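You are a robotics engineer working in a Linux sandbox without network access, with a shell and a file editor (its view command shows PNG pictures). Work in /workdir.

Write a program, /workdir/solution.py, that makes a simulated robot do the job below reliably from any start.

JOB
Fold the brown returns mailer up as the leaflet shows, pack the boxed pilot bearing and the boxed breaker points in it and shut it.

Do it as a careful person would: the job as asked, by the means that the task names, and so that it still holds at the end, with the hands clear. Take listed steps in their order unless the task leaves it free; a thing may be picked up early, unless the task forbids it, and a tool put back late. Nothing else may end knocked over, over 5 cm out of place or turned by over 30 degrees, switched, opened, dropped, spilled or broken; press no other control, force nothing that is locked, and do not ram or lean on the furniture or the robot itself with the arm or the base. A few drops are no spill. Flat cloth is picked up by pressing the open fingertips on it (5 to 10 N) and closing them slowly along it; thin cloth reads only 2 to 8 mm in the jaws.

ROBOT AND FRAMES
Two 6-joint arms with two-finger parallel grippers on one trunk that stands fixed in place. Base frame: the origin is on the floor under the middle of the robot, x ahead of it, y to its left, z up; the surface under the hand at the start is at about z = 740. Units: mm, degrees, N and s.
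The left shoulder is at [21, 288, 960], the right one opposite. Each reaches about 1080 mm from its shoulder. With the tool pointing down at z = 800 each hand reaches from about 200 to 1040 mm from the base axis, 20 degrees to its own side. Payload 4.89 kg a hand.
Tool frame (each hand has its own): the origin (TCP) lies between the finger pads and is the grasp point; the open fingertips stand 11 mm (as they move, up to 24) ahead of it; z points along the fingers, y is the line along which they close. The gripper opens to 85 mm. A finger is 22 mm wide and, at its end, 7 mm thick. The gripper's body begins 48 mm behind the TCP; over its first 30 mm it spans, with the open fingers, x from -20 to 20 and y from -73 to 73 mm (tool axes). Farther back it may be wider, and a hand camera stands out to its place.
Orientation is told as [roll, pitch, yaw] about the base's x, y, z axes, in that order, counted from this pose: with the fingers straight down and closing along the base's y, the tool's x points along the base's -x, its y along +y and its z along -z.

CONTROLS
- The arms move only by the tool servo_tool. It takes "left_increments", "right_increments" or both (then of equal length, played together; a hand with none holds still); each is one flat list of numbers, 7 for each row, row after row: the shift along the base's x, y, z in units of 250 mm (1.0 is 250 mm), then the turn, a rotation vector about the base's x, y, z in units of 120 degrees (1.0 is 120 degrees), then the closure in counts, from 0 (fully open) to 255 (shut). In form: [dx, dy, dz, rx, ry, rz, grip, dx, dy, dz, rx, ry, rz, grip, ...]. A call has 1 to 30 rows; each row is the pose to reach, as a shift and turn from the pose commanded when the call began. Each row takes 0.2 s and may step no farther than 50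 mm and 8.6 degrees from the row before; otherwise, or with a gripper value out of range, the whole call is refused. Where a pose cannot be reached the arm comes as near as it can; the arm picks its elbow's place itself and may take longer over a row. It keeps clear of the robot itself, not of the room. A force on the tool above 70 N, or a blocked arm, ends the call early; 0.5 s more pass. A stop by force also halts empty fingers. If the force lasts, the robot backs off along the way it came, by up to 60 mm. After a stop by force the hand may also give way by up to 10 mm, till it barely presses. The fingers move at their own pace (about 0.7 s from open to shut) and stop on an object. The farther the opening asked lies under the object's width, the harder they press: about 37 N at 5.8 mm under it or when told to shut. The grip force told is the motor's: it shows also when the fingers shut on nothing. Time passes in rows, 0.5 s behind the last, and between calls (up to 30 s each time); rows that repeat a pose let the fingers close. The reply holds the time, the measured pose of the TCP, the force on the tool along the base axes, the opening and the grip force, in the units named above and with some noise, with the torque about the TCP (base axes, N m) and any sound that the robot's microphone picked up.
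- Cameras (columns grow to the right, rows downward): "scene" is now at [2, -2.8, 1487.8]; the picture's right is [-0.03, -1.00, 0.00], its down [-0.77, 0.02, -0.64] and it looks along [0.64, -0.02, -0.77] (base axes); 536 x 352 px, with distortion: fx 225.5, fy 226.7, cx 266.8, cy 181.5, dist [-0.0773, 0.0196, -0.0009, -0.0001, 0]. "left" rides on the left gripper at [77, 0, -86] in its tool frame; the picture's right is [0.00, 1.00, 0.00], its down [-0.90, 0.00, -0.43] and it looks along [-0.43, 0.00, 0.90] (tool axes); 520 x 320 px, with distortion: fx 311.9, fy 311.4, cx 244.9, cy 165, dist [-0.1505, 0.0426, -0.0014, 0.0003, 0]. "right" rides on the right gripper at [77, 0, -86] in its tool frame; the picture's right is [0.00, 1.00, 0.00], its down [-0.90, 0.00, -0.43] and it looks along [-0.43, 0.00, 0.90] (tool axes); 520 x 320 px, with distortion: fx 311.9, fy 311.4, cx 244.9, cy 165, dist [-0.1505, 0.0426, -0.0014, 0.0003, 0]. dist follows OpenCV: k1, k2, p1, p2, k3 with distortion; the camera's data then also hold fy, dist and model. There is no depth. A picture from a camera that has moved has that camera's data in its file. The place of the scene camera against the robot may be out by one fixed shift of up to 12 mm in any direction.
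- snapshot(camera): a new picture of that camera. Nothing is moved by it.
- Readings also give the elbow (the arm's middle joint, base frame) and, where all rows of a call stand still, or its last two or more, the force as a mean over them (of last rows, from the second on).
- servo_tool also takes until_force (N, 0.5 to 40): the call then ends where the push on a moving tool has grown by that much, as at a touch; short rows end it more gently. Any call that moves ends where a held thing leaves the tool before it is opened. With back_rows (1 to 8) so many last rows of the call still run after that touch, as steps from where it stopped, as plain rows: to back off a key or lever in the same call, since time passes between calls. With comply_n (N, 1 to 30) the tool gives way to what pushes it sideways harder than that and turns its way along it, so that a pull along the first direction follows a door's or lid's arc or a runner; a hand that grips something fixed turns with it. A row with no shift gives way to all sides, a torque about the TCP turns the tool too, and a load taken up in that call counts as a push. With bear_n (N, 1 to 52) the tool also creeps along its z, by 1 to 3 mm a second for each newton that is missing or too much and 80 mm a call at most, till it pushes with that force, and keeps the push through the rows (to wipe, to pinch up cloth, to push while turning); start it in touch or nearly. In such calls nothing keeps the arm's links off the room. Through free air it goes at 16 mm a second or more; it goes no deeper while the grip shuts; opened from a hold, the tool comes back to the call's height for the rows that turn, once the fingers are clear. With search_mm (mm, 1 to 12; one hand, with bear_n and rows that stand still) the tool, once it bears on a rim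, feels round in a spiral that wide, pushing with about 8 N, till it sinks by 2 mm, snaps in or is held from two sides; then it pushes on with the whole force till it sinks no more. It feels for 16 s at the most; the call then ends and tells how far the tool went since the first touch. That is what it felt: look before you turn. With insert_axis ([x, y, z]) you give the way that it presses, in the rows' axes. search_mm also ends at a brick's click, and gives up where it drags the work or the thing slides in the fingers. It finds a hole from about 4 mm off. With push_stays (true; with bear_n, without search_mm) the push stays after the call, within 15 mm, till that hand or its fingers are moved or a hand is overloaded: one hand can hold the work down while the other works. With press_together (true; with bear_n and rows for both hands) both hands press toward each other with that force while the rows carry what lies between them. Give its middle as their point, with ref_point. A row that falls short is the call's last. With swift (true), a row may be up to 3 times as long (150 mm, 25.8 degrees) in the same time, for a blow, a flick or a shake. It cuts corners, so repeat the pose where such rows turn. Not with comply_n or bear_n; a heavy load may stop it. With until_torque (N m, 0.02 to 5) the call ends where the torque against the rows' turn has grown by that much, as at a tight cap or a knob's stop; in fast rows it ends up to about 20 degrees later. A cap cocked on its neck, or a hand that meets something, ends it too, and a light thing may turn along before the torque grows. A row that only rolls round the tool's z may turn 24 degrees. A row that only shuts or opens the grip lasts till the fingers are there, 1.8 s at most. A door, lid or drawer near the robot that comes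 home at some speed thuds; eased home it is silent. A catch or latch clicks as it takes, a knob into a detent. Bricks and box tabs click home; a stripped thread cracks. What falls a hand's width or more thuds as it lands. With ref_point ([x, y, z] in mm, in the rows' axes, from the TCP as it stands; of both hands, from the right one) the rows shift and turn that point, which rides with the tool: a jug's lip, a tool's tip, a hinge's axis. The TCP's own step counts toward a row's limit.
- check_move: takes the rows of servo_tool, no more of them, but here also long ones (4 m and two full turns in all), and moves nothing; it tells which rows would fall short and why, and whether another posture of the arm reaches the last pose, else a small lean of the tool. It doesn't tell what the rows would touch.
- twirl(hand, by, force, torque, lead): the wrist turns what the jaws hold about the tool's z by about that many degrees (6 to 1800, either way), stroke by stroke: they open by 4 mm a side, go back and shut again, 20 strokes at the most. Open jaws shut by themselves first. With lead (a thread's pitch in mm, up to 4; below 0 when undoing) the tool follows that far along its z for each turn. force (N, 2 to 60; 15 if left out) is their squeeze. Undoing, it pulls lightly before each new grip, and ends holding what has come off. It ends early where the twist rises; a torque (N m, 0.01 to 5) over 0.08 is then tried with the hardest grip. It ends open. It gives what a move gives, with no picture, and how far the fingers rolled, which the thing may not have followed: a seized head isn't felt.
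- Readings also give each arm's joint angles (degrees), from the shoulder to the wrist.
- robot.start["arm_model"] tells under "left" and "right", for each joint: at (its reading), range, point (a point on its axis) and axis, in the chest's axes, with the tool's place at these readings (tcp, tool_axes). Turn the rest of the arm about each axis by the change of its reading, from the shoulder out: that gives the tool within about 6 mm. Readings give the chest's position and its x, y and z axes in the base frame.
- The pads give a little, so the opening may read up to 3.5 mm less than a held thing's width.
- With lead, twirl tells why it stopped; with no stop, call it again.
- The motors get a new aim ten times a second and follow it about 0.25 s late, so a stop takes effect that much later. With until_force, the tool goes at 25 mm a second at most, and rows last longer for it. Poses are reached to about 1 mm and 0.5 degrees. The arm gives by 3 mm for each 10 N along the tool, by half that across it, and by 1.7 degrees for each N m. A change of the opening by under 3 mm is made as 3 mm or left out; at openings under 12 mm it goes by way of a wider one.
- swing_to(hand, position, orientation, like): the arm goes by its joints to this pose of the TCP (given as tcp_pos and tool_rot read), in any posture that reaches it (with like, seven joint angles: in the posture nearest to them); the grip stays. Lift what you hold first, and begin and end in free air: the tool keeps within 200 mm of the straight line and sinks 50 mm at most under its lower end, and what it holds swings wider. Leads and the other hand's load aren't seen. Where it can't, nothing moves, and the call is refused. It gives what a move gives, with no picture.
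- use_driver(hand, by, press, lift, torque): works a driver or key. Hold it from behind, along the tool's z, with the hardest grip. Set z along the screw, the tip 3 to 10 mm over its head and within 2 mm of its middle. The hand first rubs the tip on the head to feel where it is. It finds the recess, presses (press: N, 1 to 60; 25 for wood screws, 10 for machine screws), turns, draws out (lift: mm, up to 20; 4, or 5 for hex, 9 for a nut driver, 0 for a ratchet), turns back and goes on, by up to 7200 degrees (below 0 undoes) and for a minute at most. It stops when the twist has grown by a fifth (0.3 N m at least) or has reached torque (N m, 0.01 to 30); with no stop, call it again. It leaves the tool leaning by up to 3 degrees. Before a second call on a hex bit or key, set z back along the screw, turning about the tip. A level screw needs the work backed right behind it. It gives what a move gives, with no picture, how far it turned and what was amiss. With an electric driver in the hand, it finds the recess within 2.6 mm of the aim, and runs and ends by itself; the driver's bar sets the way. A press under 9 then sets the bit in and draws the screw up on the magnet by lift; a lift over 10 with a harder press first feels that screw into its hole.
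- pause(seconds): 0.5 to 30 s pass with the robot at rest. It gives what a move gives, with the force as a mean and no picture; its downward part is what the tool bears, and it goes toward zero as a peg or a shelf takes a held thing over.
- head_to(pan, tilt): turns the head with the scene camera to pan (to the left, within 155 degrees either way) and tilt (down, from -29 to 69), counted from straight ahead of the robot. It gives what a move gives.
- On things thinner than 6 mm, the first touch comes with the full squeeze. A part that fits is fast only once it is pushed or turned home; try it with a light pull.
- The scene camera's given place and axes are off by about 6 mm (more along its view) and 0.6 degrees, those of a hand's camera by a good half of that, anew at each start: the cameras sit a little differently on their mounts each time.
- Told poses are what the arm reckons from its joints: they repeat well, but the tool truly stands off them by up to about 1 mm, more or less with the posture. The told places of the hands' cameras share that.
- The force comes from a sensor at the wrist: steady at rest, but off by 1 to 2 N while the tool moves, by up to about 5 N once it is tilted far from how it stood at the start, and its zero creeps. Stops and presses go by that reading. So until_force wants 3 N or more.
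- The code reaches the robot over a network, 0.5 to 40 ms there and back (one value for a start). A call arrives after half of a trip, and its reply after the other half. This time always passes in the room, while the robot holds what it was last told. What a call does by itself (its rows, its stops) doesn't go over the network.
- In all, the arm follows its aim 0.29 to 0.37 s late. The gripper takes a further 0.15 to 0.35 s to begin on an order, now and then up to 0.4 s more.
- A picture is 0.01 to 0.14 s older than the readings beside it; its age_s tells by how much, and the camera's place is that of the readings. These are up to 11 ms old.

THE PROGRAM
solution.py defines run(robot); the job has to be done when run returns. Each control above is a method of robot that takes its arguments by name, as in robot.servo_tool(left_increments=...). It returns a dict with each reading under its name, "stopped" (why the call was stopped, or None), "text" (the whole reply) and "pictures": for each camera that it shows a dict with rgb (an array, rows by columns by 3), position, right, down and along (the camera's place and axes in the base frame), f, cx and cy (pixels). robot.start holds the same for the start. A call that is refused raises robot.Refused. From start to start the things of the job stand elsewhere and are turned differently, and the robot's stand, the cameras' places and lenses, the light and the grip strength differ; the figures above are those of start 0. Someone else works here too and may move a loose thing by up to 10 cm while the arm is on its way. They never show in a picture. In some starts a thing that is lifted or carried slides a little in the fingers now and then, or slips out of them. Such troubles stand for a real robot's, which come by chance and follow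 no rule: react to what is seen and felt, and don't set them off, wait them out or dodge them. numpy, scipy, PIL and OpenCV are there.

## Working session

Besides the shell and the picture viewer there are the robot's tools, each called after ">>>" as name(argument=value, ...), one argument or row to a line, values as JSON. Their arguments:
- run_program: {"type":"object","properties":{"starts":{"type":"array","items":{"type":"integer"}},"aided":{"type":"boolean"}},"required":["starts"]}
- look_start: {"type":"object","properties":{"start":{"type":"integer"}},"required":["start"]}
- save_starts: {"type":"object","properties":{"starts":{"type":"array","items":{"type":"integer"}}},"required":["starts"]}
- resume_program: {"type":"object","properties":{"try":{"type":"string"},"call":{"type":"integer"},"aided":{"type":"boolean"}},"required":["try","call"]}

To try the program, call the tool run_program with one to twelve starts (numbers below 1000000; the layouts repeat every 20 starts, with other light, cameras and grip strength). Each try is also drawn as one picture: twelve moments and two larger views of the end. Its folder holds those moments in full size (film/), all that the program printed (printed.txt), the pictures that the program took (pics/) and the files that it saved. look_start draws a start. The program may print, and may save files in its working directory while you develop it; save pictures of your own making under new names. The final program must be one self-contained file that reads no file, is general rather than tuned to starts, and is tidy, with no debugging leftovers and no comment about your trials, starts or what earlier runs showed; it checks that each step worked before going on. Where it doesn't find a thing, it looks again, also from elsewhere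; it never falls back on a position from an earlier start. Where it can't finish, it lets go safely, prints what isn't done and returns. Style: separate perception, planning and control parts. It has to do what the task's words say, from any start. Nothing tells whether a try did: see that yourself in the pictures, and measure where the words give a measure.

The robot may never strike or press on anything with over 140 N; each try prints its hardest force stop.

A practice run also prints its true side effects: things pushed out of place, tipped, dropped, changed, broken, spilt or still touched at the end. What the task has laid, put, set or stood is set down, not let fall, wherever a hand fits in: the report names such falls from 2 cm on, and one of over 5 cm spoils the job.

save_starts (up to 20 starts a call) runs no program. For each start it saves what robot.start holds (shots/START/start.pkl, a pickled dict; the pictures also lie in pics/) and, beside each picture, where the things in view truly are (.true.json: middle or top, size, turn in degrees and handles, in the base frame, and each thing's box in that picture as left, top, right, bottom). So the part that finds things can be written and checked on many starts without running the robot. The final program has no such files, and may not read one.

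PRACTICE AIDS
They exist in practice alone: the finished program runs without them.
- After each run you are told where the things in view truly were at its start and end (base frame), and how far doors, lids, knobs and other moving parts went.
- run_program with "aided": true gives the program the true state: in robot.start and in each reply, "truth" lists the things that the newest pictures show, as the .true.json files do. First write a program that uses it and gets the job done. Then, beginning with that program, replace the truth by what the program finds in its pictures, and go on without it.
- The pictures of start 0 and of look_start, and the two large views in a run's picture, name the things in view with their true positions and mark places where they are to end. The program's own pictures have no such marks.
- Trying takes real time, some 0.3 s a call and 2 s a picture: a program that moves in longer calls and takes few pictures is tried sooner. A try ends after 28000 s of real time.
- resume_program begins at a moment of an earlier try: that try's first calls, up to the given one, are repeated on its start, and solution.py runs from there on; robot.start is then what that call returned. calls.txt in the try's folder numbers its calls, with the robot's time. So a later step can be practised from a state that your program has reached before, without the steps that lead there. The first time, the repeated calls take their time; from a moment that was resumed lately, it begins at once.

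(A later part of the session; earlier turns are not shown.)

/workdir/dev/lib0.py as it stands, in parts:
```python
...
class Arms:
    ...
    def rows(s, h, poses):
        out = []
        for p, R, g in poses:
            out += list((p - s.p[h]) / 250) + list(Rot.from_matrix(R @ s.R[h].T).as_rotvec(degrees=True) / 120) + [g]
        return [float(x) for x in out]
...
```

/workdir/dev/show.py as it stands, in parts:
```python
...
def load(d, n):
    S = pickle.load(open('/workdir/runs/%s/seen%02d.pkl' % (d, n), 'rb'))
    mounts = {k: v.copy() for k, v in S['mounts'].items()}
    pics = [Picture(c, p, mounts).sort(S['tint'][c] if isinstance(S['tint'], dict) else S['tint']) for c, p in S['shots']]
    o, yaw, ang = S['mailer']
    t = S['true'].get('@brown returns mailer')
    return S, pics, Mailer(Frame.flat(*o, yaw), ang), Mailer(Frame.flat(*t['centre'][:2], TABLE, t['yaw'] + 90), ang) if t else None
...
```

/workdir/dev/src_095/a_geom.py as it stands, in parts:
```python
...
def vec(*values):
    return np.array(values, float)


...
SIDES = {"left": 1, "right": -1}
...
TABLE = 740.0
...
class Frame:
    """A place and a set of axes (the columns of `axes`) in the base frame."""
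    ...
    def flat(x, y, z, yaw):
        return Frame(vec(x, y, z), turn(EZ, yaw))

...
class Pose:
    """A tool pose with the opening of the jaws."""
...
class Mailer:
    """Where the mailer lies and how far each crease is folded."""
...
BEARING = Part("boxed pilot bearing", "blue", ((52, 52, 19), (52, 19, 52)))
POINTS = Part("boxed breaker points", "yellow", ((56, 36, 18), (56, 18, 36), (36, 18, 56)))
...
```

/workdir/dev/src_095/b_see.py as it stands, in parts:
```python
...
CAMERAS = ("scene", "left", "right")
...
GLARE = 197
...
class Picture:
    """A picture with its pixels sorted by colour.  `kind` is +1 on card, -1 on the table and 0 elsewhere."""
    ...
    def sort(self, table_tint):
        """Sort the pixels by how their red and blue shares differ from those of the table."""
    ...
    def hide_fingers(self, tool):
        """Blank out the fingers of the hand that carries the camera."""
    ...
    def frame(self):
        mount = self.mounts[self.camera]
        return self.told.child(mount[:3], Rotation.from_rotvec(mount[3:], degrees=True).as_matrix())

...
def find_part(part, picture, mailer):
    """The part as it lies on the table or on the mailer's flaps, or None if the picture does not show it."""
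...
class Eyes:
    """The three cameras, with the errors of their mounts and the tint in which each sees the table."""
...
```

```bash
cd /workdir && sed -n 1,128p src/e_job.py; echo ......; sed -n 226,268p src/e_job.py; echo ......; sed -n 476,680p src/e_job.py
```

```text
from c_plan import *  # dev
# ======================================================================================
# The job, step by step
# ======================================================================================

ATTEMPTS = 5
DOUBLE_WALL = 9.4  # what the jaws read on a rolled side
EDGE_STIFFNESS = 1.6  # N for each mm that a pad bites on a flap's edge
PAD_SWING = 0.14  # degrees of swing that shift the push on such a pad by a millimetre


class Job:
    """The state of the job and its steps.

    `mailer` is the mailer as last seen.  `holder` is the hand on its front wall, which grips it as at `held`.
    `cargo` gives, for a hand that carries a part, the pose in which it took the part and the part's width.
    `taken_half` is the half of the box in which the part packed last lies.
    """

    def __init__(self, robot):
        self.hands = Hands(robot)
        self.eyes = Eyes(robot, self.hands)
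        self.mailer = Mailer(Frame.flat(600, 0, TABLE, 0))
        self.springy = set()
        self.holder = self.held = self.table = None
        self.boxes, self.cargo, self.taken_half = {}, {}, None
        self.failures = 0

    def steps(self):
        return [
            ("find the mailer and the parts", self.survey),
            ("make room", self.make_room),
            ("raise the front wall", self.raise_front),
            ("raise the back wall", self.raise_back),
            ("fold the left ears in", lambda: self.fold_ears("left")),
            ("fold the right ears in", lambda: self.fold_ears("right")),
            ("roll the right side in", lambda: self.roll_side("right")),
            ("roll the left side in", lambda: self.roll_side("left")),
            *[(f"pack the {part.name}", lambda part=part: self.pack(part)) for part in PARTS],
            ("fold the right wing in", lambda: self.fold_wing("right")),
            ("fold the left wing in", lambda: self.fold_wing("left")),
            ("fold the tuck flap over", self.fold_tuck),
            ("tuck the lid in", self.shut_lid),
        ]

    def run(self):
        steps = self.steps()
        for index, (name, step) in enumerate(steps):
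            if checkpoint(self, index, name): continue  # dev
            if not self.attempt(name, step):
                self.withdraw("left", "right")
                print("Not done:", "; ".join(name for name, _ in steps[index:]))
                return
        print("The mailer is folded, packed and shut.")

    def attempt(self, name, step):
        for self.failures in range(ATTEMPTS):
            try:
                if self.failures and self.table:
                    self.look(*self.free)
                step()
                return True
            except (Trouble, self.hands.robot.Refused) as trouble:
                print(f"Could not {name}: {trouble}")
                st(self, 'TROUBLE %s' % trouble)  # dev
                self.withdraw(*self.free)
        return False

    @property
    def free(self):
        return [hand for hand in SIDES if hand != self.holder]

    # ---- looking -----------------------------------------------------------------------

    def look(self, *cameras, shapes=()):
        """Bring the mailer up to date from the scene camera and these; `shapes` are others that it may have."""
        pictures = self.eyes.take("scene", *cameras)
        found = locate_mailer(self.mailer, pictures, sorted(self.springy), shapes)
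        if found is None:
            log('  NOT FOUND'); seen(self, pictures)  # dev
            self.withdraw(*self.free)
            pictures = self.eyes.take("scene", *self.free)
            found = locate_mailer(self.mailer, pictures, sorted(self.springy), shapes, shift=204.0, swing=90.0)
            self.mailer = found or self.mailer
            raise Trouble("the mailer had to be sought")
        self.mailer = found
        seen(self, pictures)  # dev
        return pictures

    def watch(self, *hands, shapes=(), bearing=FRONT_CORNER):
        self.hands.move({hand: [watch_pose(self.mailer, hand, bearing)] for hand in hands}, settle=1)
        return self.look(*hands, shapes=shapes)

    def sprung(self, name, top):
        """The shapes to reckon with for a crease that may have been bent before."""
        return bends(name, range(0, top + 1, 5)) if name in self.springy else ()

    def note(self, angles, springy=True):
        """Record where creases should now stand, and whether they are free to spring about."""
        self.mailer = self.mailer.folded(angles)
        self.springy = self.springy | set(angles) if springy else self.springy - set(angles)

    def seek(self, part, pictures):
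        for picture in pictures:
            box = find_part(part, picture, self.mailer)
            if box:
                seen_part(part, box, picture)  # dev
                return box
        return None

    def find(self, part):
        """Find a part on the table: with the scene camera, or else from over either side."""
        box = self.seek(part, self.eyes.take("scene"))
        for x, distance in ((640, 470), (720, 420), (540, 420)):
            if box is None:
                views = {h: [view_pose(vec(x, s * 340, TABLE), -EX, 25, distance)] for h, s in SIDES.items()}
                self.hands.move(views, settle=1)
                box = self.seek(part, self.eyes.take("left", "right", "scene"))
        expect(box, f"the {part.name} is not to be seen")
        return box

    # ---- holding -----------------------------------------------------------------------

    def gripping(self, hand, thickness=CARD):
        return abs(self.hands.width(hand) - thickness) < 1.5 + 0.05 * thickness

    def locked(self, side):
        return self.mailer.angle(side + " inner") > 80
......

    # ---- getting ready -----------------------------------------------------------------

    def survey(self):
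        """Find the flat mailer, and calibrate the cameras on it."""
        self.eyes.mounts.update({camera: np.zeros(6) for camera in CAMERAS})
        self.eyes.table = None
        first = self.eyes.take("scene", *(SIDES if self.failures else ()))
        before = fit_mailer(search_mailer(self.mailer, first, 240.0, 180.0), first[:1])
        expect(agreement(before, first[:1]) > 0.2, "the mailer is not to be seen")
        self.mailer, pictures = before, []
        for views in zip(*[survey_poses(before, hand) for hand in SIDES]):
            self.hands.move({hand: [view] for hand, view in zip(SIDES, views)}, settle=2)
            pictures += self.eyes.take(*SIDES)
        scene = self.eyes.take("scene")
        expect(fit_mailer(before, scene).frame.near(before.frame, 4, 1.5), "the mailer was moved")
        self.mailer = calibrate(before, pictures, scene[0])
        seen(self, pictures + scene); log('      mounts', {k: v.round(1).tolist() for k, v in self.eyes.mounts.items()})  # dev
        expect(all(agreement(self.mailer, [picture]) > 0.6 for picture in pictures + scene), "the views do not agree")
        self.table = self.eyes.table = map_table(scene[0], self.mailer)
        self.boxes = {part: self.seek(part, scene + pictures) or self.find(part) for part in PARTS}
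        log('      table', self.table.front, self.table.back, stations(self.table))  # dev

    def make_room(self):
        """Set any part that lies in the way of the folding aside."""
        hands, area = self.hands, work_area(self.mailer, self.table)

        def in_the_way(part):
            return area[tuple(grid_cell(self.boxes[part].frame.origin))] < 45

        for part in filter(in_the_way, PARTS):
            others = [box for other, box in self.boxes.items() if other is not part]
            spot = parking_spot(self.boxes[part], area, self.table, others)
            expect(spot is not None, "there is no room")
            hand, box = self.pick(part)
            down = hands.pose[hand].moved((spot - box.frame.origin) * [1, 1, 0])
            hands.go(hand, hands.pose[hand].moved(18 * EZ), down.moved(18 * EZ), step=20)
            self.set_down(hand, down, 16)
            hands.go(hand, hands.pose[hand].backed(130), settle=1)
            self.boxes[part] = self.seek(part, self.eyes.take(hand)) or self.find(part)
            expect(not in_the_way(part), f"the {part.name} is still in the way")

    def straighten(self):
......
        st(self, 'over')  # dev

    # ---- packing -----------------------------------------------------------------------

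    def close_in(self, part, hand):
        """Bring the open jaws just over a part, following it if it is moved; returns its place."""
        hands, box = self.hands, self.boxes[part]
        for _ in range(5):
            hover = part_grip(box, hand).opened(85.0).backed(120)
            high = max(0.0, hands.pose[hand].position[2] - hover.position[2])
            hands.go(hand, hover.moved(min(high, 140) * EZ), hover, settle=1)
            aimed, box = box, self.seek(part, self.eyes.take(hand))
            if box is None:
                hands.go(hand, hover.backed(140))
                box = self.find(part)
            elif box.frame.near(aimed.frame, 25, 360):
                hands.go(hand, part_grip(box, hand).backed(box.size[2] + 12), settle=1)
                close = self.seek(part, self.eyes.take(hand))
                if close and close.frame.near(box.frame, 7, 12, 90):
                    return box
        raise Trouble(f"the {part.name} does not stay in view")

    def pick(self, part):
        """Grip a part where it lies, with the hand on its side; returns that hand and the part's place."""
        hands, hand = self.hands, "left" if self.boxes[part].frame.origin[1] > 0 else "right"
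        self.boxes[part] = box = self.close_in(part, hand)
        hands.enter(hand, part_grip(box, hand))
        hands.jaws(SHUT, hand)
        st(self, 'picked')  # dev
        expect(self.gripping(hand, box.size[1] - 1), f"the {part.name} was missed")
        self.cargo[hand] = hands.pose[hand], box.size[1]
        return hand, box

    def carrying(self, hand):
        return self.gripping(hand, self.cargo[hand][1] - 1)

    def set_down(self, hand, pose, play):
        """Lower the carried part to `pose`, or till it bears, and open the jaws by `play`."""
        hands = self.hands
        expect(self.carrying(hand), "the part slipped out")
        hands.feel(hand, pose, 5.0)
        st(self, 'down')  # dev
        hands.go(hand, hands.pose[hand].opened(self.cargo.pop(hand)[1] + play), settle=3)
        hands.go(hand, hands.pose[hand].backed(25), step=12)

    def put_back(self, hand):
        """Return the carried part, if it is still in the jaws, to where it was taken from."""
        if self.carrying(hand):
            pose, taken = self.hands.pose[hand], self.cargo[hand][0]
            high = pose.backed(max(0.0, TABLE + 130 - pose.position[2]))
            self.hands.go(hand, high, taken.backed(high.position[2] - taken.position[2]), taken.backed(25), step=25)
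            self.set_down(hand, taken, 16)
        self.cargo.pop(hand, None)

    def pack(self, part):
        self.let_go()
        self.watch("left", "right")
        box = self.peek(part, "left") if self.failures else None
        if box is None:
            self.boxes[part] = self.find(part)
            box = self.peek(part, self.put_in(part))
        expect(box, f"the {part.name} is not in the box")
        half = "left" if self.mailer.frame.local(box.frame.origin)[1] > 0 else "right"
        if stowing_shift(self.mailer, box, alone=not self.taken_half).any():
            self.slide_part(half, box)
            box = self.peek(part, half)
            expect(box and not stowing_shift(self.mailer, box).any(), f"the {part.name} lies in the lid's way")
        self.taken_half = half

    def peek(self, part, hand):
        """Look into the box; returns the part's place if it lies there."""
        self.hands.go(hand, peek_pose(self.mailer, hand), settle=1)
        box = self.seek(part, self.look(hand)[::-1])
        self.hands.go(hand, watch_pose(self.mailer, hand))
        return box if box and self.mailer.outside(box.frame.origin) < -8 else None

    def put_in(self, part):
        hands = self.hands
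        hand, box = self.pick(part)
        side, width = self.taken_half or hand, box.size[1]
        rest = part_rest(self.mailer, side, width)
        gate = Pose(self.mailer.frame.at(-25, SIDES[hand] * 230, 115), rest.axes, SHUT)
        hands.go(hand, hands.pose[hand].backed(60), gate, step=30, settle=1)
        expect(self.carrying(hand), "the part slipped out")
        self.look(OTHER[hand])
        rest = part_rest(self.mailer, side, width)
        hands.go(hand, rest.backed(95).moved(-20 * self.mailer.frame.axes[:, 0]), rest.backed(82), step=30)
        hands.enter(hand, rest.backed(37))
        self.set_down(hand, rest, 7)
        hands.go(hand, rest.opened(width + 7).backed(110), step=15)
        hands.go(hand, hands.pose[hand].moved(vec(-40, 0, 40)))
        return hand

    def slide_part(self, hand, box):
        """Slide a part within the box under the shut fingertips, while the other hand holds the box."""
        hands, top = self.hands, part_top(self.mailer, box)
        shift = stowing_shift(self.mailer, box, alone=not self.taken_half)
        self.grip_side(OTHER[hand])
        hands.go(hand, top.backed(130), top.backed(50), settle=1)
        expect(not hands.feel(hand, top.backed(-12), 4.0), "the fingertips found no part")
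        pressed = hands.pose[hand].moved(-2 * EZ)
        hands.go(hand, pressed, pressed.moved(1.3 * shift), step=3, settle=1)
        st(self, 'slid')  # dev
        hands.go(hand, hands.pose[hand].backed(130))
        self.withdraw(OTHER[hand])

    # ---- shutting ----------------------------------------------------------------------

    def fold_wing(self, side):
        hands, holder, wing = self.hands, OTHER[side], side + " wing"
        self.grip_side(holder)
        push, leave = wing_push(self.mailer, side)
        hands.go(side, push[0].moved(vec(-60, SIDES[side] * 50, 60)), push[0])
        hands.go(side, *push[1:], step=14, settle=5)
        st(self, 'wing')  # dev
        hands.go(side, *leave, step=25)
        self.note({wing: 86})
        hands.jaws(28, holder)
        hands.move({holder: [hands.pose[holder].backed(70)], side: [hands.pose[side].moved(vec(-40, 0, 40))]})
        pictures = self.watch("left", "right")
        expect(best_shape(self.mailer, bends(wing, (30, 0)), pictures).angle(wing) > 50, f"the {wing} sticks out")

    def fold_tuck(self):
        """Fold the tuck flap well over, swinging the lid backward to keep the hand high."""
        hands, mailer = self.hands, self.mailer
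        if mailer.angle("tuck") < 30:
            self.pin()
            grip = tuck_grip(mailer, "left", 0, 0, 36)
            hands.go("left", grip.backed(110), grip.backed(60))
            hands.go("left", grip, step=10)
            hands.jaws(SHUT, "left")
            expect(self.gripping("left"), "the tuck flap was missed")
            hands.go("left", *[tuck_grip(mailer, "left", -40 * a / 112, a) for a in sweep(0, 112, 10)])
            self.note({"tuck": 55, "lid": -2})
            st(self, 'tuck')  # dev
            hands.go("left", *[tuck_grip(mailer, "left", -40 + 45 * s, 112 - 57 * s) for s in sweep(0, 1, 0.15)])
            hands.jaws(40, "left")
            hands.go("left", hands.pose["left"].backed(55))
            self.unpin()
        self.watch("left", "right", shapes=bends("tuck", (15, 0)))
        expect(self.mailer.angle("tuck") > 30, "the tuck flap sprang back")

    def shut_lid(self):
        """Tuck the lid in and press it home."""
        hands = self.hands
        if self.failures:
            self.watch("left", "right", shapes=bends("lid", range(0, 91, 5)))
        self.pin()
        home = lid_home(self.mailer, "left")
        if self.mailer.angle("lid") < 65:
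            self.lower_lid()
        else:
            hands.go("left", home[0].moved(110 * EZ), home[0].moved(20 * EZ))
        self.note(dict.fromkeys(("lid", "tuck", "left wing", "right wing"), 90), springy=False)
        for pose in home:
            hands.go("left", pose, step=8, twist=4, settle=1)
            st(self, 'home')  # dev
            if np.linalg.norm(hands.force("left")) > 25:
                break
        hands.wait(6)
        hands.go("left", hands.pose["left"].moved(15 * EZ), step=4)
        self.unpin()
        self.watch("left", "right", shapes=bends("lid", range(0, 86, 5)), bearing=REAR_CORNER)
        expect(self.mailer.angle("lid") > 84, "the lid did not stay shut")

    def lower_lid(self):
        """Take the ridge of lid and tuck flap between the jaws, and steer the flap in behind the front wall."""
        hands, (push, clasp) = self.hands, lid_catch(self.mailer, "left")
        hands.go("left", push[0].moved(85 * EZ), push[0].moved(30 * EZ))
        hands.go("left", push[0], step=10)
        for pose in push[1:]:
            hands.go("left", pose, step=4, twist=3)
            self.check_pin()
        # The jaws lag behind the arm, and would come down past the flap's edge if they closed on the way.
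        hands.jaws(clasp[0].opening, "left")
        st(self, 'closed')  # dev
        hands.go("left", *clasp, step=4, twist=3, settle=1)
        self.note({"tuck": 60, "lid": 25})
        st(self, 'caught')  # dev
        self.check_pin()
        courses = (lid_steer(self.mailer, "left", extra) for extra in (0, 8, 14))
        expect(any(map(self.steer_tuck, courses)), "the tuck flap is stuck")

    def steer_tuck(self, poses):
        """Lower the pinched ridge; False, and back at the first pose, if the tuck flap lands on the rim."""
        for index, pose in enumerate(poses):
            self.hands.go("left", pose, step=8, twist=4, settle=1)
            st(self, 'steer')  # dev
            if np.linalg.norm(self.hands.force("left")) > 12:
                self.hands.go("left", *poses[index::-1], step=8, twist=4)
                return False
        return True


def run(robot):
    robot = Counted(robot)  # dev
    Job(robot).run()
```

```bash
cd /workdir && cat src/a_geom.py; ls dev; ls runs | wc -l; ls shots | tr '\n' ' '
```

```text
"""Folds the returns mailer, packs the two boxed parts into it and shuts it."""
import re
from dataclasses import dataclass, field, replace
from functools import cached_property
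from itertools import product, takewhile

import cv2
import numpy as np
from scipy import ndimage
from scipy.optimize import least_squares
from scipy.spatial import KDTree
from scipy.spatial.transform import Rotation

# ======================================================================================
# Geometry (mm and degrees)
# ======================================================================================


def vec(*values):
    return np.array(values, float)


EX, EY, EZ = vec(1, 0, 0), vec(0, 1, 0), vec(0, 0, 1)
TOOL_DOWN = np.diag([-1.0, 1.0, -1.0])
SIDES = {"left": 1, "right": -1}
OTHER = {"left": "right", "right": "left"}
TABLE = 740.0


def unit(v):
    return v / np.linalg.norm(v)


def sind(angle):
    return np.sin(np.radians(angle))


def cosd(angle):
    return np.cos(np.radians(angle))


def wrap(angle, period=360.0):
    return (angle + period / 2) % period - period / 2


def turn(axis, angle):
    return Rotation.from_rotvec(unit(np.asarray(axis, float)) * np.radians(angle)).as_matrix()


def ramp(value, start, end):
    """0 up to `start`, 1 from `end` on, linear between."""
    return float(np.clip((value - start) / (end - start), 0.0, 1.0))


def sweep(start, end, step):
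    """Values from just after `start` up to `end`, at most `step` apart."""
    count = max(1, int(np.ceil(abs(end - start) / step)))
    return np.linspace(start, end, count + 1)[1:]


@dataclass(frozen=True)
class Frame:
    """A place and a set of axes (the columns of `axes`) in the base frame."""

    origin: np.ndarray
    axes: np.ndarray

    @staticmethod
    def flat(x, y, z, yaw):
        return Frame(vec(x, y, z), turn(EZ, yaw))

    @property
    def yaw(self):
        return float(np.degrees(np.arctan2(self.axes[1, 0], self.axes[0, 0])))

    def at(self, *point):
        return self.origin + self.axes @ vec(*point)

    def place(self, points):
        return self.origin + np.asarray(points, float) @ self.axes.T

    def local(self, points):
        return (np.asarray(points, float) - self.origin) @ self.axes

    def near(self, other, distance, angle, period=360.0):
        close = np.linalg.norm((self.origin - other.origin)[:2]) < distance
        return close and abs(wrap(self.yaw - other.yaw, period)) < angle

    def child(self, origin, axes):
        return Frame(self.place(origin), self.axes @ axes)


@dataclass(frozen=True)
class Pose:
    """A tool pose with the opening of the jaws."""

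    position: np.ndarray
    axes: np.ndarray
    opening: float

    def moved(self, shift):
        return replace(self, position=self.position + shift)

    def backed(self, distance):
        return self.moved(-distance * self.axes[:, 2])

    def opened(self, opening):
        return replace(self, opening=opening)


def tool_axes(pointing, camera_side):
    """Tool axes with the fingers along `pointing` and the camera toward `camera_side`."""
    z = unit(pointing)
    x = unit(camera_side - z * (camera_side @ z))
    return np.column_stack([x, np.cross(z, x), z])


def tip_length(opening):
    """How far the fingertips stand ahead of the TCP: the fingers swing on links."""
    return float(np.sqrt(57.5**2 - (opening / 2 - 5.7) ** 2) - 33.1)


def tip_pose(point, axes, opening, x=0.0, y=0.0):
    """The pose that puts the spot (x, y) of the fingertips' plane at `point`."""
    return Pose(point - axes @ vec(x, y, tip_length(opening)), axes, opening)


# --------------------------------------------------------------------------------------
# The mailer as a tree of hinged panels.  Mailer frame: origin on the table under the
# middle of the floor, X toward the lid, Y to the left.  Panel frame: origin on its
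# crease, x from the crease to the free edge, z out of the face that ends up inside.
# --------------------------------------------------------------------------------------

CARD = 3.0
HALF_DEPTH = 51.5
HALF_WIDTH = 88.3
WALL = 63.0
WALL_HALF = 84.9
WALL_TOP = 6.8
INNER_WALL = 61.5
EAR = 47.2
LID = 99.1
LID_HALF = 77.0
WING = 53.9
TUCK = 57.6


@dataclass(frozen=True)
class Panel:
    parent: str
    hinge: tuple
    heading: float
    outline: np.ndarray


def both_halves(half):
    """The outline whose half at y >= 0 is given, from the crease outward."""
    half = np.array(half, float)
    return np.vstack([half * [1, -1], half[::-1]])


def rounded(centre, radius, start, end, count=5):
    return [(centre[0] + radius * cosd(a), centre[1] + radius * sind(a)) for a in np.linspace(start, end, count)]


def build_panels():
    def flipped(points, sign):
        points = np.array(points, float) * [1, -sign]
        return points if sign < 0 else points[::-1]

    ear = [(0, 1.8), (41.2, 1.8), (EAR, 7.8), (EAR, 45.2), (23, 59.4), (0, 60.8)]
    wing = [(0, 3.4), (8, 4.4), (17, 7.9), (26, 13.9), (35, 21.7), (44, 32.5), (53, 45), (WING, 74.4), (0, 93.3)]
    notch = rounded((WALL, 0), 10, 90, 170)
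    tuck = [(0, 72)] + rounded((TUCK - 20, 52), 20, 90, 0)
    panels = {
        "floor": Panel("", (0, 0), 0, both_halves([(-HALF_DEPTH, HALF_WIDTH), (HALF_DEPTH, HALF_WIDTH)])),
        "front": Panel("floor", (-HALF_DEPTH, 0), 180, both_halves([(0, WALL_HALF), (WALL, WALL_HALF)] + notch)),
        "back": Panel("floor", (HALF_DEPTH, 0), 0, both_halves([(0, WALL_HALF), (WALL, WALL_HALF)])),
        "lid": Panel("back", (WALL, 0), 0, both_halves([(0, LID_HALF), (LID, LID_HALF)])),
        "tuck": Panel("lid", (LID, 0), 0, both_halves(tuck)),
    }
    for side, s in SIDES.items():
        panels[side + " front ear"] = Panel("front", (0, -s * WALL_HALF), -s * 90, flipped(ear, -s))
        panels[side + " back ear"] = Panel("back", (0, s * WALL_HALF), s * 90, flipped(ear, s))
        panels[side + " wing"] = Panel("lid", (0, s * LID_HALF), s * 90, flipped(wing, s))
        panels[side + " outer"] = Panel("floor", (0, s * HALF_WIDTH), s * 90, both_halves([(0, 52.6), (WALL, 52.6)]))
        panels[side + " top"] = Panel(side + " outer", (WALL, 0), 0, both_halves([(0, 48.4), (WALL_TOP, 48.4)]))
        panels[side + " inner"] = Panel(side + " top", (WALL_TOP, 0), 0, both_halves([(0, 48.4), (INNER_WALL, 45.6)]))
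    return panels


PANELS = build_panels()
SLABS = {
    name: np.vstack([np.insert(panel.outline, 2, face * CARD / 2, axis=1) for face in (-1, 1)])
    for name, panel in PANELS.items()
}


@dataclass(frozen=True)
class Mailer:
    """Where the mailer lies and how far each crease is folded."""

    frame: Frame
    angles: dict = field(default_factory=dict)

    def angle(self, name):
        return self.angles.get(name, 0.0)

    def folded(self, changes):
        return Mailer(self.frame, {**self.angles, **changes})

    def placed(self, x, y, yaw):
        return Mailer(Frame.flat(x, y, TABLE, yaw), self.angles)

    def outside(self, point):
        """How far a point lies beyond the walls, seen from above; below 0 within them."""
        return float((np.abs(self.frame.local(point)[:2]) - (HALF_DEPTH, HALF_WIDTH)).max())

    def panel(self, name):
        part = PANELS[name]
        if not part.parent:
            return self.frame.child(vec(0, 0, CARD / 2), np.eye(3))
        c, s = cosd(part.heading), sind(part.heading)
        ca, sa = cosd(self.angle(name)), sind(self.angle(name))
        axes = np.array([[c * ca, -s, -c * sa], [s * ca, c, -s * sa], [sa, 0.0, ca]])
        return self.panel(part.parent).child(vec(*part.hinge, 0), axes)


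def bends(name, angles):
    """Shapes of the mailer that differ in one crease."""
    return [{name: angle} for angle in angles]


def side_shape(side, outer, top, inner):
    return {side + " outer": outer, side + " top": top, side + " inner": inner}


def side_shapes(side):
    """The shapes that a side flap may have: rolled into a double wall, or sprung open."""
    curls = ((0, 0), (25, 0), (53, 30), (53, 55))
    sprung = [side_shape(side, outer, *curl) for outer in (0, 25, 50) for curl in curls]
    return [side_shape(side, 90, 90, 90), *sprung]


def rest_angle(folded_to):
    """Where a crease comes to rest after it has been folded so far."""
    return max(0.0, 0.6 * (folded_to - 15.0))


# --------------------------------------------------------------------------------------
# The parts and the table
# --------------------------------------------------------------------------------------


@dataclass(frozen=True)
class Part:
    """A boxed part: its colour and its sizes (length, width, height) on each face."""

    name: str
    colour: str
    stances: tuple


BEARING = Part("boxed pilot bearing", "blue", ((52, 52, 19), (52, 19, 52)))
POINTS = Part("boxed breaker points", "yellow", ((56, 36, 18), (56, 18, 36), (36, 18, 56)))
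PARTS = (BEARING, POINTS)


@dataclass(frozen=True)
class Box:
    """A block about the origin of `frame`."""

    frame: Frame
    size: tuple

    @property
    def corners(self):
        return self.frame.place(np.array(list(product((-0.5, 0.5), repeat=3))) * self.size)


CELL = 5.0
GRID = np.stack(np.meshgrid(np.arange(250, 1150, CELL), np.arange(-650, 651, CELL), TABLE, indexing="ij"), -1)[:, :, 0]


def grid_cell(points):
    return np.clip(np.rint((points - GRID[0, 0])[..., :2] / CELL).astype(int), 0, np.array(GRID.shape[:2]) - 1)


@dataclass(frozen=True)
class Table:
    """The table's front edge, where the leaflet begins, and each grid cell's distance from all that is not table."""

    front: float
    back: float
    room: np.ndarray
bites.py
brief.sh
build.py
c1.py
c2.py
c3.py
c4.py
c5.py
calib.py
cands.py
col.py
devlib.py
dry.py
e1.py
e2.py
e3.py
e4.py
e5.py
e6.py
e7.py
e8.py
ed.py
ends.py
final_060.py
final_079.py
final_083.py
final_087.py
final_095.py
gen_drag.py
lib0.py
lib1.py
model.py
moves.py
p0.py
parts.py
parts2.py
refine.py
relook.py
show.py
src_060
src_070
src_071
src_079
src_083
src_087
src_095
src_ctx4
t1.py
t2.py
t3.py
tints.py
tints2.py
unused.py
vis.py
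x1.py
x2.py
x3.py
x_catch.py
x_drag.py
x_drop.py
x_f.py
x_fault.py
x_lift.py
x_lift2.py
201
0 1 10 1001 101 102 103 104 105 106 107 108 109 11 110 12 13 14 15 16 17 18 19 2 221 3 341 4 5 5002 6 7 8 9 
```

```bash
cd /workdir && cat dev/parts2.py; echo -----; cat dev/relook.py; echo ----; cat dev/devlib.py; echo ----; cat dev/lib1.py | head -60; cat runs/095_start256/pics/248_right.json
```

```text
# regression of the part finder on the pictures of logged looks (truth from the aided runs)
import sys, glob, pickle, numpy as np, cv2, os
sys.path.insert(0, '/workdir/src')
import a_geom, b_see
from b_see import *
from multiprocessing import Pool
b_see.log = lambda *a: None
def full(o):
    if isinstance(o, tuple) and len(o) == 3 and isinstance(o[0], str) and o[0] == '@':
        if o[1] == 'dict': return {full(k): full(v) for k, v in o[2]}
        return globals()[o[1]](**{k: full(v) for k, v in o[2].items()})
    return o
def pictures(f):
    S = pickle.load(open(f, 'rb')); d = os.path.dirname(f)
    table = full(dict(pickle.load(open(d + '/state01.pkl', 'rb'))['job'][2])['table'])
    o, yaw, ang = S['mailer']; m = Mailer(Frame.flat(*o, yaw), ang); out = []
    for c, p in S['shots']:
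        P = Picture(c, p, S['mounts']).sort(S['tint'][c] if isinstance(S['tint'], dict) else S['tint'])
        if c in SIDES: P.hide_fingers(full(S['tools'][c]))
        P.keep_to(table); out.append(P)
    return S, m, out
def one(f):
    S, m, pics = pictures(f); out = []
    if f.endswith('seen01.pkl'): pics = pics[-1:]
    for i, P in enumerate(pics):
        for part in PARTS:
            t = S['true'].get('@' + part.name)
            if not t: continue
            c = vec(*t['centre']); b = find_part(part, P, m); px = P.project(c)
            vis = 20 < px[0] < P.kind.shape[1] - 20 and 20 < px[1] < P.kind.shape[0] - 20 and c[2] < 760
            q = P.project(b.frame.origin) if b else px
            crop = cv2.resize(cv2.getRectSubPix(P.rgb.astype('uint8'), (60, 60), tuple(map(float, np.clip(q, 0, 540)))), (120, 120))
            out.append(dict(f=f[14:], i=i, cam=P.camera, col=part.colour, vis=vis, err=np.linalg.norm((b.frame.origin - c)[:2]) if b else None, inbox=m.outside(c) < 0, z=c[2], crop=crop,
                            dyaw=abs(wrap(b.frame.yaw - t['yaw'], 90 if part is BEARING else 180)) if b else None, stance=b and b.size != part.stances[0]))
    return out
def sheet(R, name, n=60):
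    ims = []
    for r in R[:n]:
        im = r['crop'].copy(); cv2.putText(im, r['f'].replace('_start', ' ').replace('/seen', ' ')[1:-4] + r['cam'][0], (1, 10), 0, .4, (255, 255, 255)); cv2.putText(im, '%s %s' % (r['col'][0], '%.0f' % r['err'] if r['err'] is not None else ''), (1, 116), 0, .4, (255, 255, 255)); ims.append(im)
    ims += [np.zeros((120, 120, 3), 'uint8')] * (-len(ims) % 10 or (10 if not ims else 0))
    cv2.imwrite(name, np.vstack([np.hstack(ims[k:k + 10]) for k in range(0, len(ims), 10)])[..., ::-1])
if __name__ == '__main__':
    fs = sorted(sum([glob.glob('/workdir/runs/%s_start*/seen*.pkl' % r) for r in sys.argv[1:]], []))
    R = sum(Pool(2).map(one, fs, 8), []); pickle.dump(R, open('/tmp/parts.pkl', 'wb'))
    for col in ('yellow', 'blue'):
        for cam in ('scene', 'hand'):
            Q = [r for r in R if r['col'] == col and (r['cam'] == 'scene') == (cam == 'scene')]; F = [r for r in Q if r['err'] is not None]
            print(col, cam, 'n', len(Q), 'in view', sum(r['vis'] for r in Q), 'right', sum(r['err'] < 8 for r in F), 'rough', sum(8 <= r['err'] < 40 for r in F), 'false', sum(r['err'] >= 40 and r['z'] < 760 for r in F))
    bad = [r for r in R if r['err'] is not None and r['err'] >= 40 and r['z'] < 760]; sheet(bad[::max(1, len(bad) // 60)], '/tmp/false.png')
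-----
_checkpoint = checkpoint
def checkpoint(J, index, name):
    skip = _checkpoint(J, index, name)
    if not skip and not NOW.get('relooked') and not globals().get('RELOOKED'):
        globals()['RELOOKED'] = True
        J.hands.pose = {h: J.hands.measured(h).opened(J.hands.pose[h].opening) for h in SIDES}; J.hands.aim = dict(J.hands.pose)
        J.look("left", "right")
    return skip
_move = Hands.move
def _logged(H, paths, *a, **k):
    try: return _move(H, paths, *a, **k)
    finally: st(type('J', (), {'hands': H}), 'mv' + ''.join(h[0] for h in paths))
Hands.move = _logged
----
import pickle, base64
def log(*a):
    with open('log.txt', 'a') as f: f.write(' '.join(map(str, a)) + '\n')
TN = {'inner wall': 'inner', 'wall top': 'top', 'outer wall': 'outer', 'lid wing': 'wing', 'front wall': 'front', 'back wall': 'back', 'tuck flap': 'tuck', 'brown returns mailer ': ''}
TRUE = {}; SHOWN = {}; RESUME = None; STOP = 99; CALLS = [0]; NOW = {}; SHOT = []
def absorb(r):
    NOW.clear(); NOW['t'] = r.get('time_s', 0)
    for t in r.get('truth') or []:
        n = t['name']
        if 'now' in t:
            for a, b in TN.items(): n = n.replace(a, b)
            TRUE[n] = t['now']
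        elif 'centre' in t: TRUE['@' + n] = t
class Counted:
    def __init__(s, r): s.r = r; s.start = r.start; s.Refused = r.Refused; absorb(r.start)
    def __getattr__(s, k):
        def call(**a):
            CALLS[0] += 1; out = getattr(s.r, k)(**a); absorb(out)
            if k == 'snapshot': SHOT.append((a['camera'], out))
            return out
        return call
def sh(n): return n.replace('left ', 'L').replace('right ', 'R').replace('front ear', 'fe').replace('back ear', 'be')
def st(J, tag):
    L = J.hands.reading; t = TRUE.get('@brown returns mailer')
    ch = {k: v for k, v in sorted(TRUE.items()) if k[0] != '@' and abs(v - SHOWN.get(k, 0)) >= 2.5}; SHOWN.update(ch)
    f = lambda h: '%s%s w%.1f' % (h[0].upper(), str(np.round(L[h + '_wrist_force']).astype(int).tolist()).replace(' ', ''), L[h + '_grip_width'])
    log('  %-9s t%.0f' % (tag, L['time_s']), f('left'), f('right'), *['%s=%.0f' % (sh(k), v) for k, v in ch.items()], '| %.0f %.0f %.0f y%.0f t%.0f' % (*t['centre'], t['yaw'] + 90, t['tilt']) if t else '')
def seen(J, pictures):
    m = J.mailer; t = TRUE.get('@brown returns mailer'); f = m.frame; SEEN = globals().setdefault('SEEN', [0]); SEEN[0] += 1
    e = 'err %+.1f %+.1f %+.1f' % (*(f.origin - t['centre'])[:2], wrap(f.yaw - t['yaw'] - 90)) if t else ''
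    log('  seen%d t%.0f %.0f %.0f y%.1f' % (SEEN[0], NOW['t'], *f.origin[:2], f.yaw), e, *['%s=%.0f/%.0f' % (sh(k), m.angle(k), TRUE.get(k, 0)) for k in sorted(J.springy)])
    pickle.dump({'mailer': (f.origin, f.yaw, m.angles), 'springy': J.springy, 'mounts': J.eyes.mounts, 'tint': J.eyes.table_tints, 'true': TRUE, 'shots': [(c, r['pictures'][c]) for c, r in SHOT[-len(pictures):]], 'tools': {h: flat(J.hands.measured(h)) for h in SIDES}}, open('seen%02d.pkl' % SEEN[0], 'wb'))
def seen_part(part, box, picture):
    t = TRUE.get('@' + part.name); f = box.frame
    log('  %s by %s %.0f %.0f y%.0f' % (part.colour, picture.camera, *f.origin[:2], f.yaw), box.size if box.size != part.stances[0] else '', 'err %+.1f %+.1f %+.0f' % (*(f.origin - t['centre'])[:2], wrap(f.yaw - t['yaw'], 90 if part is BEARING else 180)) if t else '')
def flat(o):
    if hasattr(o, '__dataclass_fields__'): return ('@', type(o).__name__, {k: flat(getattr(o, k)) for k in o.__dataclass_fields__})
    if isinstance(o, dict): return ('@', 'dict', [(flat(k), flat(v)) for k, v in o.items()])
    return o
def full(o):
    if isinstance(o, tuple) and len(o) == 3 and isinstance(o[0], str) and o[0] == '@':
        if o[1] == 'dict': return {full(k): full(v) for k, v in o[2]}
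        o = globals()[o[1]](**{k: full(v) for k, v in o[2].items()})
        return next(p for p in PARTS if p == o) if isinstance(o, Part) else o
    return o
def checkpoint(J, index, name):
    if RESUME:
        S = pickle.loads(base64.b64decode(RESUME))
        if index < S['index']: return True
        if index == S['index']:
            vars(J).update(full(S['job'])); J.hands.pose = full(S['pose']); J.hands.aim = dict(J.hands.pose); J.eyes.mounts.update(S['mounts']); J.eyes.table_tints = S['tint']; J.eyes.table = J.table; CALLS[0] = S['calls']
    if index >= STOP: return True
    log('== %d %s (call %d)' % (index, name, CALLS[0]))
    pickle.dump({'index': index, 'calls': CALLS[0], 'job': flat({k: v for k, v in vars(J).items() if k not in ('hands', 'eyes')}), 'pose': flat(J.hands.pose), 'mounts': J.eyes.mounts, 'tint': J.eyes.table_tints}, open('state%02d.pkl' % index, 'wb'))
def heard(r):
    if r.get('heard'): log('  ** t=%.1f' % r['time_s'], r['heard'])

def _pr(*a): log('PRINT', *a); __import__('builtins').print(*a)
print = _pr
def lag(H):
    for h in SIDES:
        m = H.measured(h); d = np.linalg.norm(m.position - H.aim[h].position); a = np.linalg.norm(rotation_between(m, H.aim[h]))
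        if np.linalg.norm(H.force(h)) < 4 and (d > 2.5 or a > 1.5): log('  lag', h, 't%.0f %.1f mm %.1f deg' % (H.reading['time_s'], d, a))
----
SHORT = {'left ': 'L', 'right ': 'R', 'inner wall': 'in', 'wall top': 'top', 'outer wall': 'out', 'front ear': 'fe', 'back ear': 'be', 'lid wing': 'wing', 'front wall': 'F', 'back wall': 'B', 'tuck flap': 'tuck', 'brown returns mailer ': ''}
def short(n):
    for a, b in SHORT.items(): n = n.replace(a, b)
    return n
def angles(r):
    T = r.get('truth') or []
    s = ' '.join('%s=%g' % (k, v) for k, v in sorted((short(t['name']), t['now']) for t in T if 'now' in t) if abs(v) > 0.5)
    for t in T:
        if t['name'] == 'brown returns mailer': s += ' | %s %s tilt %s' % (t['centre'], t['yaw'], t['tilt'])
    return s
def true_frame(r):
    t = [t for t in r['truth'] if t['name'] == 'brown returns mailer'][0]
    return V(t['centre'][0], t['centre'][1], 740), rot((0, 0, 1), t['yaw'] + 90)
def tool(z, x):
    z = V(*z) / np.linalg.norm(z); x = V(*x); x = x - z * (x @ z); x /= np.linalg.norm(x)
    return np.column_stack([x, np.cross(z, x), z])
def sd(a): return np.sin(np.radians(a))
def cd(a): return np.cos(np.radians(a))
def st(A, tag, h=None):
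    L = A.last
    log(tag, 't=%.1f' % L['time_s'], L['stopped'] or '', *['%s %s F%s' % (k[0], L[k + '_tcp_pos'], L[k + '_wrist_force']) for k in ([h] if h else ('left', 'right'))], angles(L), [v for k, v in L.items() if 'sound' in k or 'heard' in k] or '')
def ang(A, name):
    v = [t['now'] for t in A.last['truth'] if short(t['name']) == name]
    return v[0] if v else None
{"position": [618.5, -348.2, 974.6], "right": [-0.5657, 0.8245, -0.0011], "down": [0.7428, 0.5101, 0.4336], "along": [0.358, 0.2445, -0.9011], "f": 311.9, "cx": 244.9, "cy": 165.0, "fy": 311.4, "dist": [-0.1505, 0.0426, -0.0014, 0.0003, 0], "model": "radial", "age_s": 0.037}
```

```bash
cd /workdir && cat > dev/unaided.py <<'E'
# rebuild Pictures from the saved pictures of un-aided runs
import sys, glob, json, os, numpy as np, cv2
sys.path.insert(0, '/workdir/src')
import b_see
from b_see import *
b_see.log = lambda *a: None
def data(f):
    d = json.load(open(f[:-4] + '.json')); d['rgb'] = cv2.imread(f)[..., ::-1]; return d
class R: pass
def eyes(d):
    r = R(); r.start = {'pictures': {c: data('%s/pics/000_%s.png' % (d, c)) for c in CAMERAS}}
    return Eyes(r, None)
def picture(E, f, opening=85):
    c = f[:-4].split('_')[-1]; P = Picture(c, data(f), E.mounts).sort(E.table_tints[c])
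    if c in SIDES:
        A = np.array([[0, 1, 0], [-0.90, 0, -0.43], [-0.43, 0, 0.90]], float).T
        A /= np.linalg.norm(A, axis=0); axes = P.told.axes @ A.T
        P.hide_fingers(Pose(P.told.origin - axes @ vec(77, 0, -86), axes, opening))
    return P
FAR = Mailer(Frame.flat(-2000, 0, TABLE, 0))
E
cat > /tmp/t.py <<'E'
import sys; sys.path.insert(0,'/workdir/dev')
from unaided import *
d='/workdir/runs/095_start256'; E=eyes(d); rows=[]
for n,part in (('227_left',BEARING),('240_left',BEARING),('248_right',POINTS),('256_right',POINTS),('282_right',POINTS)):
    P=picture(E,d+'/pics/%s.png'%n); b=find_part(part,P,FAR); print(n,b and (b.frame.origin.round(),round(b.frame.yaw),b.size))
    k=np.zeros(P.rgb.shape,'uint8'); k[P.kind>0]=(200,150,80); k[P.kind<0]=(0,90,0); k[P.colours['yellow']]=(255,255,0); k[P.colours['blue']]=(0,0,255)
    rows.append(np.hstack([P.rgb.astype('uint8'),k]))
    print((P.smooth[...,0]>GLARE).mean(), P.rgb[60:100,330:380].mean((0,1)))
cv2.imwrite('/tmp/a.png',np.vstack(rows)[...,::-1])
E
python3 /tmp/t.py
```

```text
227_left None
0.1438641826923077 [134.852  153.0765 125.658 ]
240_left None
0.12548677884615383 [124.223  141.223  115.7075]
248_right None
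0.21283653846153847 [200.6145 226.374  195.535 ]
256_right None
0.43243990384615383 [226.2125 252.6835 220.497 ]
282_right None
0.3065925480769231 [209.2555 236.3405 204.0145]
```

View /tmp/a.png

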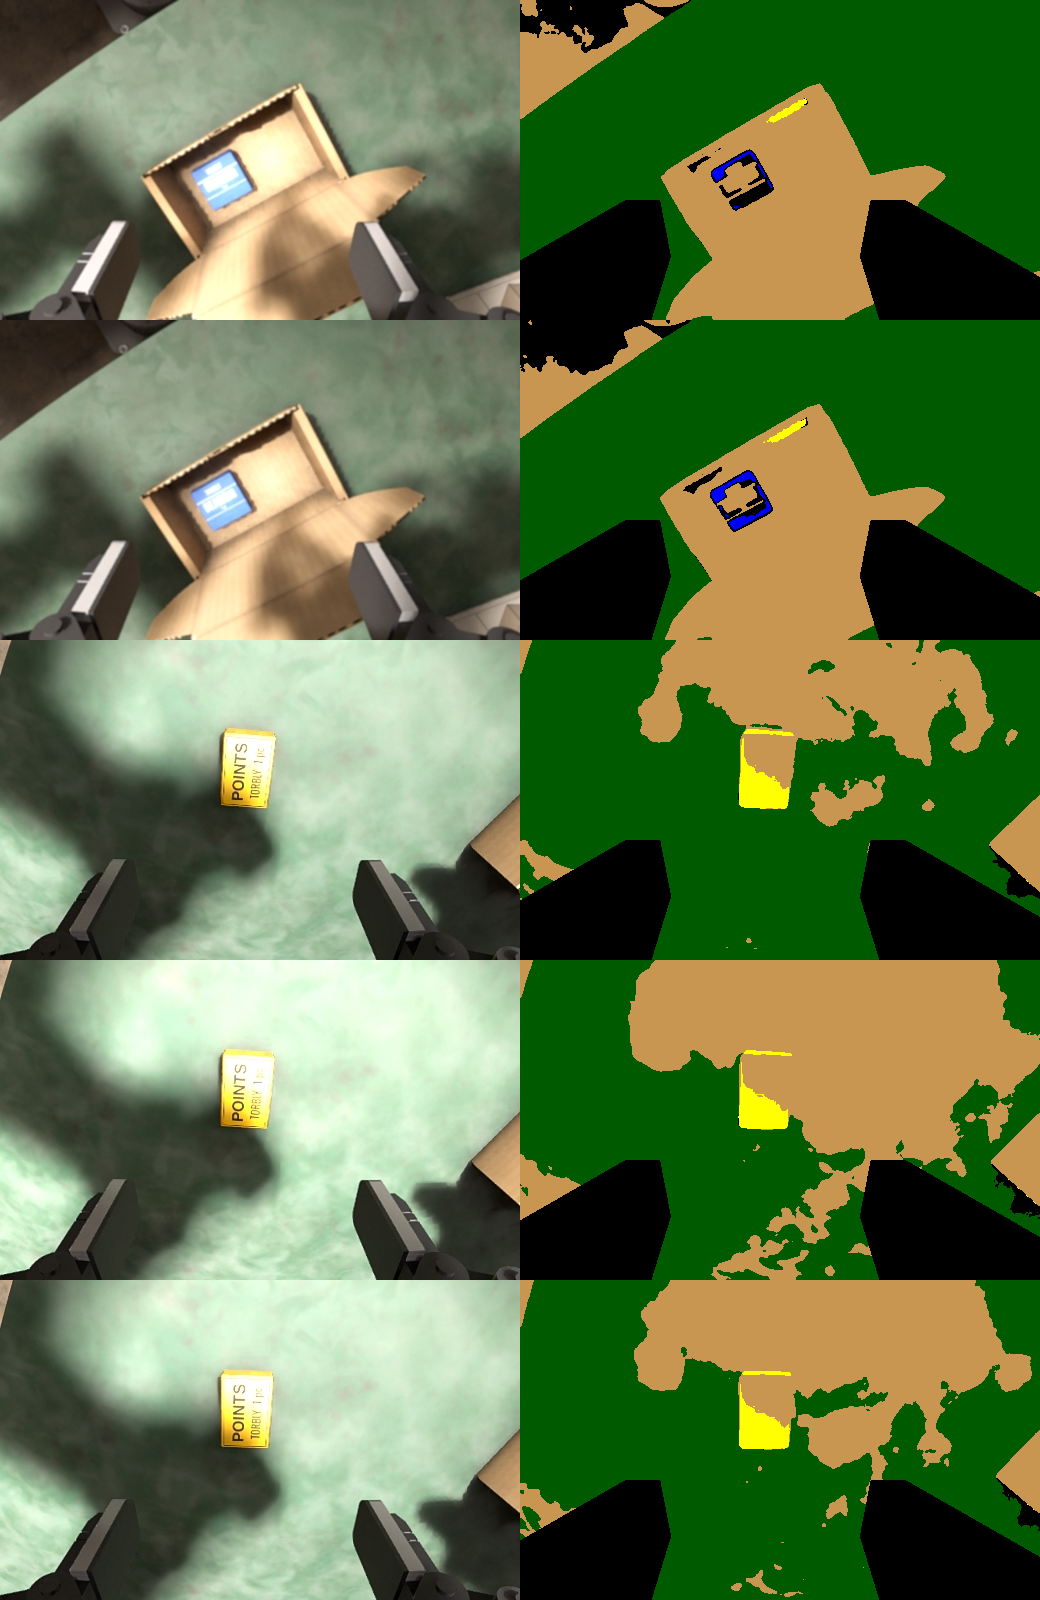

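```bash
cd /workdir && ls runs | sed 's/_start.*//' | uniq -c | tr '\n' ' '; echo; for r in $(ls runs | sed 's/_start.*//' | uniq); do n=$(ls runs/${r}_start*/seen*.pkl 2>/dev/null | wc -l); [ $n -gt 0 ] && echo -n "$r:$n "; done; echo; nproc; grep -n "def peek_pose" -A12 src/c_plan.py; grep -n "def part_grip" -A14 src/c_plan.py; grep -n "def view_pose" -A12 src/c_plan.py;  grep -n "def watch_pose" -A12 src/c_plan.py; grep -n "def stowing_shift" -A22 src/c_plan.py; du -sh runs
```

```text
      1 002       1 003       1 004       1 005       1 006       1 007       1 008       1 009       1 010       1 011       1 012       1 013       1 014       1 015       1 016       1 017       1 018       1 019       1 020       1 021       1 022       1 023       1 024       1 025       1 026       1 027       1 028       1 029       1 030       1 031       1 032       1 033       1 034       1 035       1 036       1 037       1 038       1 039       1 040       1 041       1 042       1 043       1 044       1 045       1 046       1 047       1 048       1 049       2 050       1 051       1 052       6 053       2 054       6 056       1 057       6 058       1 059       2 060       6 061       1 062       1 063       1 064       1 065       1 066       1 067       1 068       1 069       8 070      12 071       1 072       1 073       1 074       1 075       1 076       1 077       4 078      12 079       1 080       2 081       6 082      12 083       1 084       1 085       1 086      12 087       1 088       4 089       2 090       2 091       2 092       6 093       4 094      12 095 
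042:12 047:1 048:17 049:1 050:33 051:1 052:13 054:32 056:121 058:143 061:160 064:5 065:4 066:6 067:6 068:6 069:20 070:183 071:282 073:3 075:3 076:20 077:15 078:90 080:12 081:48 082:141 084:22 085:4 086:3 088:8 089:22 090:19 091:10 092:10 093:47 094:45 
2
28:def peek_pose(mailer, hand):
29-    """Looking into the open box from above."""
30-    return view_pose(mailer.frame.at(0, 0, 20), mailer.frame.axes @ vec(-cosd(30), SIDES[hand] * sind(30), 0), 12, 350)
31-
32-
33-def watch_pose(mailer, hand, bearing=FRONT_CORNER):
34-    """Clear of the mailer in any state, and looking at it from a corner on the hand's own side."""
35-    out = mailer.frame.axes @ vec(cosd(bearing), SIDES[hand] * sind(bearing), 0)
36-    return view_pose(mailer.frame.at(10, SIDES[hand] * 15, 40), out, 42, 400)
37-
38-
39-# --------------------------------------------------------------------------------------
40-# Room on the table
363:def part_grip(box, hand):
364-    """Open jaws astride a part's width, the camera as nearly toward the robot as its shape allows."""
365-    length, width, _ = box.size
366-    best = 180 - SIDES[hand] * 15
367-    heading = best + wrap(box.frame.yaw - best, 90 if length == width else 180)
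368-    axes = tool_axes(-EZ, vec(cosd(heading), sind(heading), 0))
369-    return tip_pose(vec(*box.frame.origin[:2], TABLE + ITEM_TIP_HEIGHT), axes, width).opened(min(width + 30, 85.0))
370-
371-
372-def part_rest(mailer, side, width):
373-    """A held part on its lower edge in the half of the box across from `side`, to which the hand leans."""
374-    s = SIDES[side]
375-    offset, tilt = np.interp(width, (36, 52), (42, 32)), np.interp(width, (36, 52), (20, 16))
376-    edge = mailer.frame.at(0, -s * (offset - width / 2), CARD)
377-    return tip_pose(edge, side_axes(mailer, side, tilt), width, y=s * width / 2).backed(ITEM_TIP_HEIGHT).opened(SHUT)
16:def view_pose(target, out, tilt, distance):
17-    """The open hand with its camera `distance` from the target, `tilt` off the vertical toward `out`."""
18-    axes = tool_axes(-EZ * cosd(tilt - CAMERA_TILT) - out * sind(tilt - CAMERA_TILT), out)
19-    return Pose(target + distance * (EZ * cosd(tilt) + out * sind(tilt)) - axes @ CAMERA_PLACE, axes, 85.0)
20-
21-
22-def survey_poses(mailer, hand):
23-    """Two views of the flat mailer, a quarter turn apart, from which a camera's mount can be told."""
24-    middle, out = mailer.frame.at(70, 0, 0), SIDES[hand] * EY
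25-    return view_pose(middle + 140 * out, -EX, 25, 340), view_pose(middle * [1, 0.5, 1] + 40 * out, out, 33, 470)
26-
27-
28-def peek_pose(mailer, hand):
33:def watch_pose(mailer, hand, bearing=FRONT_CORNER):
34-    """Clear of the mailer in any state, and looking at it from a corner on the hand's own side."""
35-    out = mailer.frame.axes @ vec(cosd(bearing), SIDES[hand] * sind(bearing), 0)
36-    return view_pose(mailer.frame.at(10, SIDES[hand] * 15, 40), out, 42, 400)
37-
38-
39-# --------------------------------------------------------------------------------------
40-# Room on the table
41-# --------------------------------------------------------------------------------------
42-
43-
44-def stations(table):
45-    """How far ahead the mailer is to lie while flat, while its back wall is raised, and from then on."""
380:def stowing_shift(mailer, box, alone=False):
381-    """The shift that takes a part in the box clear of the lid's flaps and, if it is `alone`, into one half."""
382-    x, y, _ = mailer.frame.local(box.corners).T
383-    side = np.sign(y.mean())
384-    far = (side * y).max()
385-    along = -28 - x.min() if x.min() < -39 else 0.0
386-    across = 62 - far if far > 71 or (alone and far < 46) else 0.0
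387-    return mailer.frame.axes @ vec(along, side * across, 0)
388-
389-
390-def part_top(mailer, box):
391-    """The shut fingertips on a part in the box, the hand leaning clear of the lid."""
392-    forward, _, up = mailer.frame.axes.T
393-    lean = np.interp(mailer.frame.local(box.frame.origin)[0], (-20, 20), (0, 14))
394-    axes = tool_axes(-up * cosd(lean) + forward * sind(lean), -forward)
395-    return tip_pose(box.frame.at(0, 0, box.size[2] / 2 + CARD), axes, SHUT)
5.5G	runs
```

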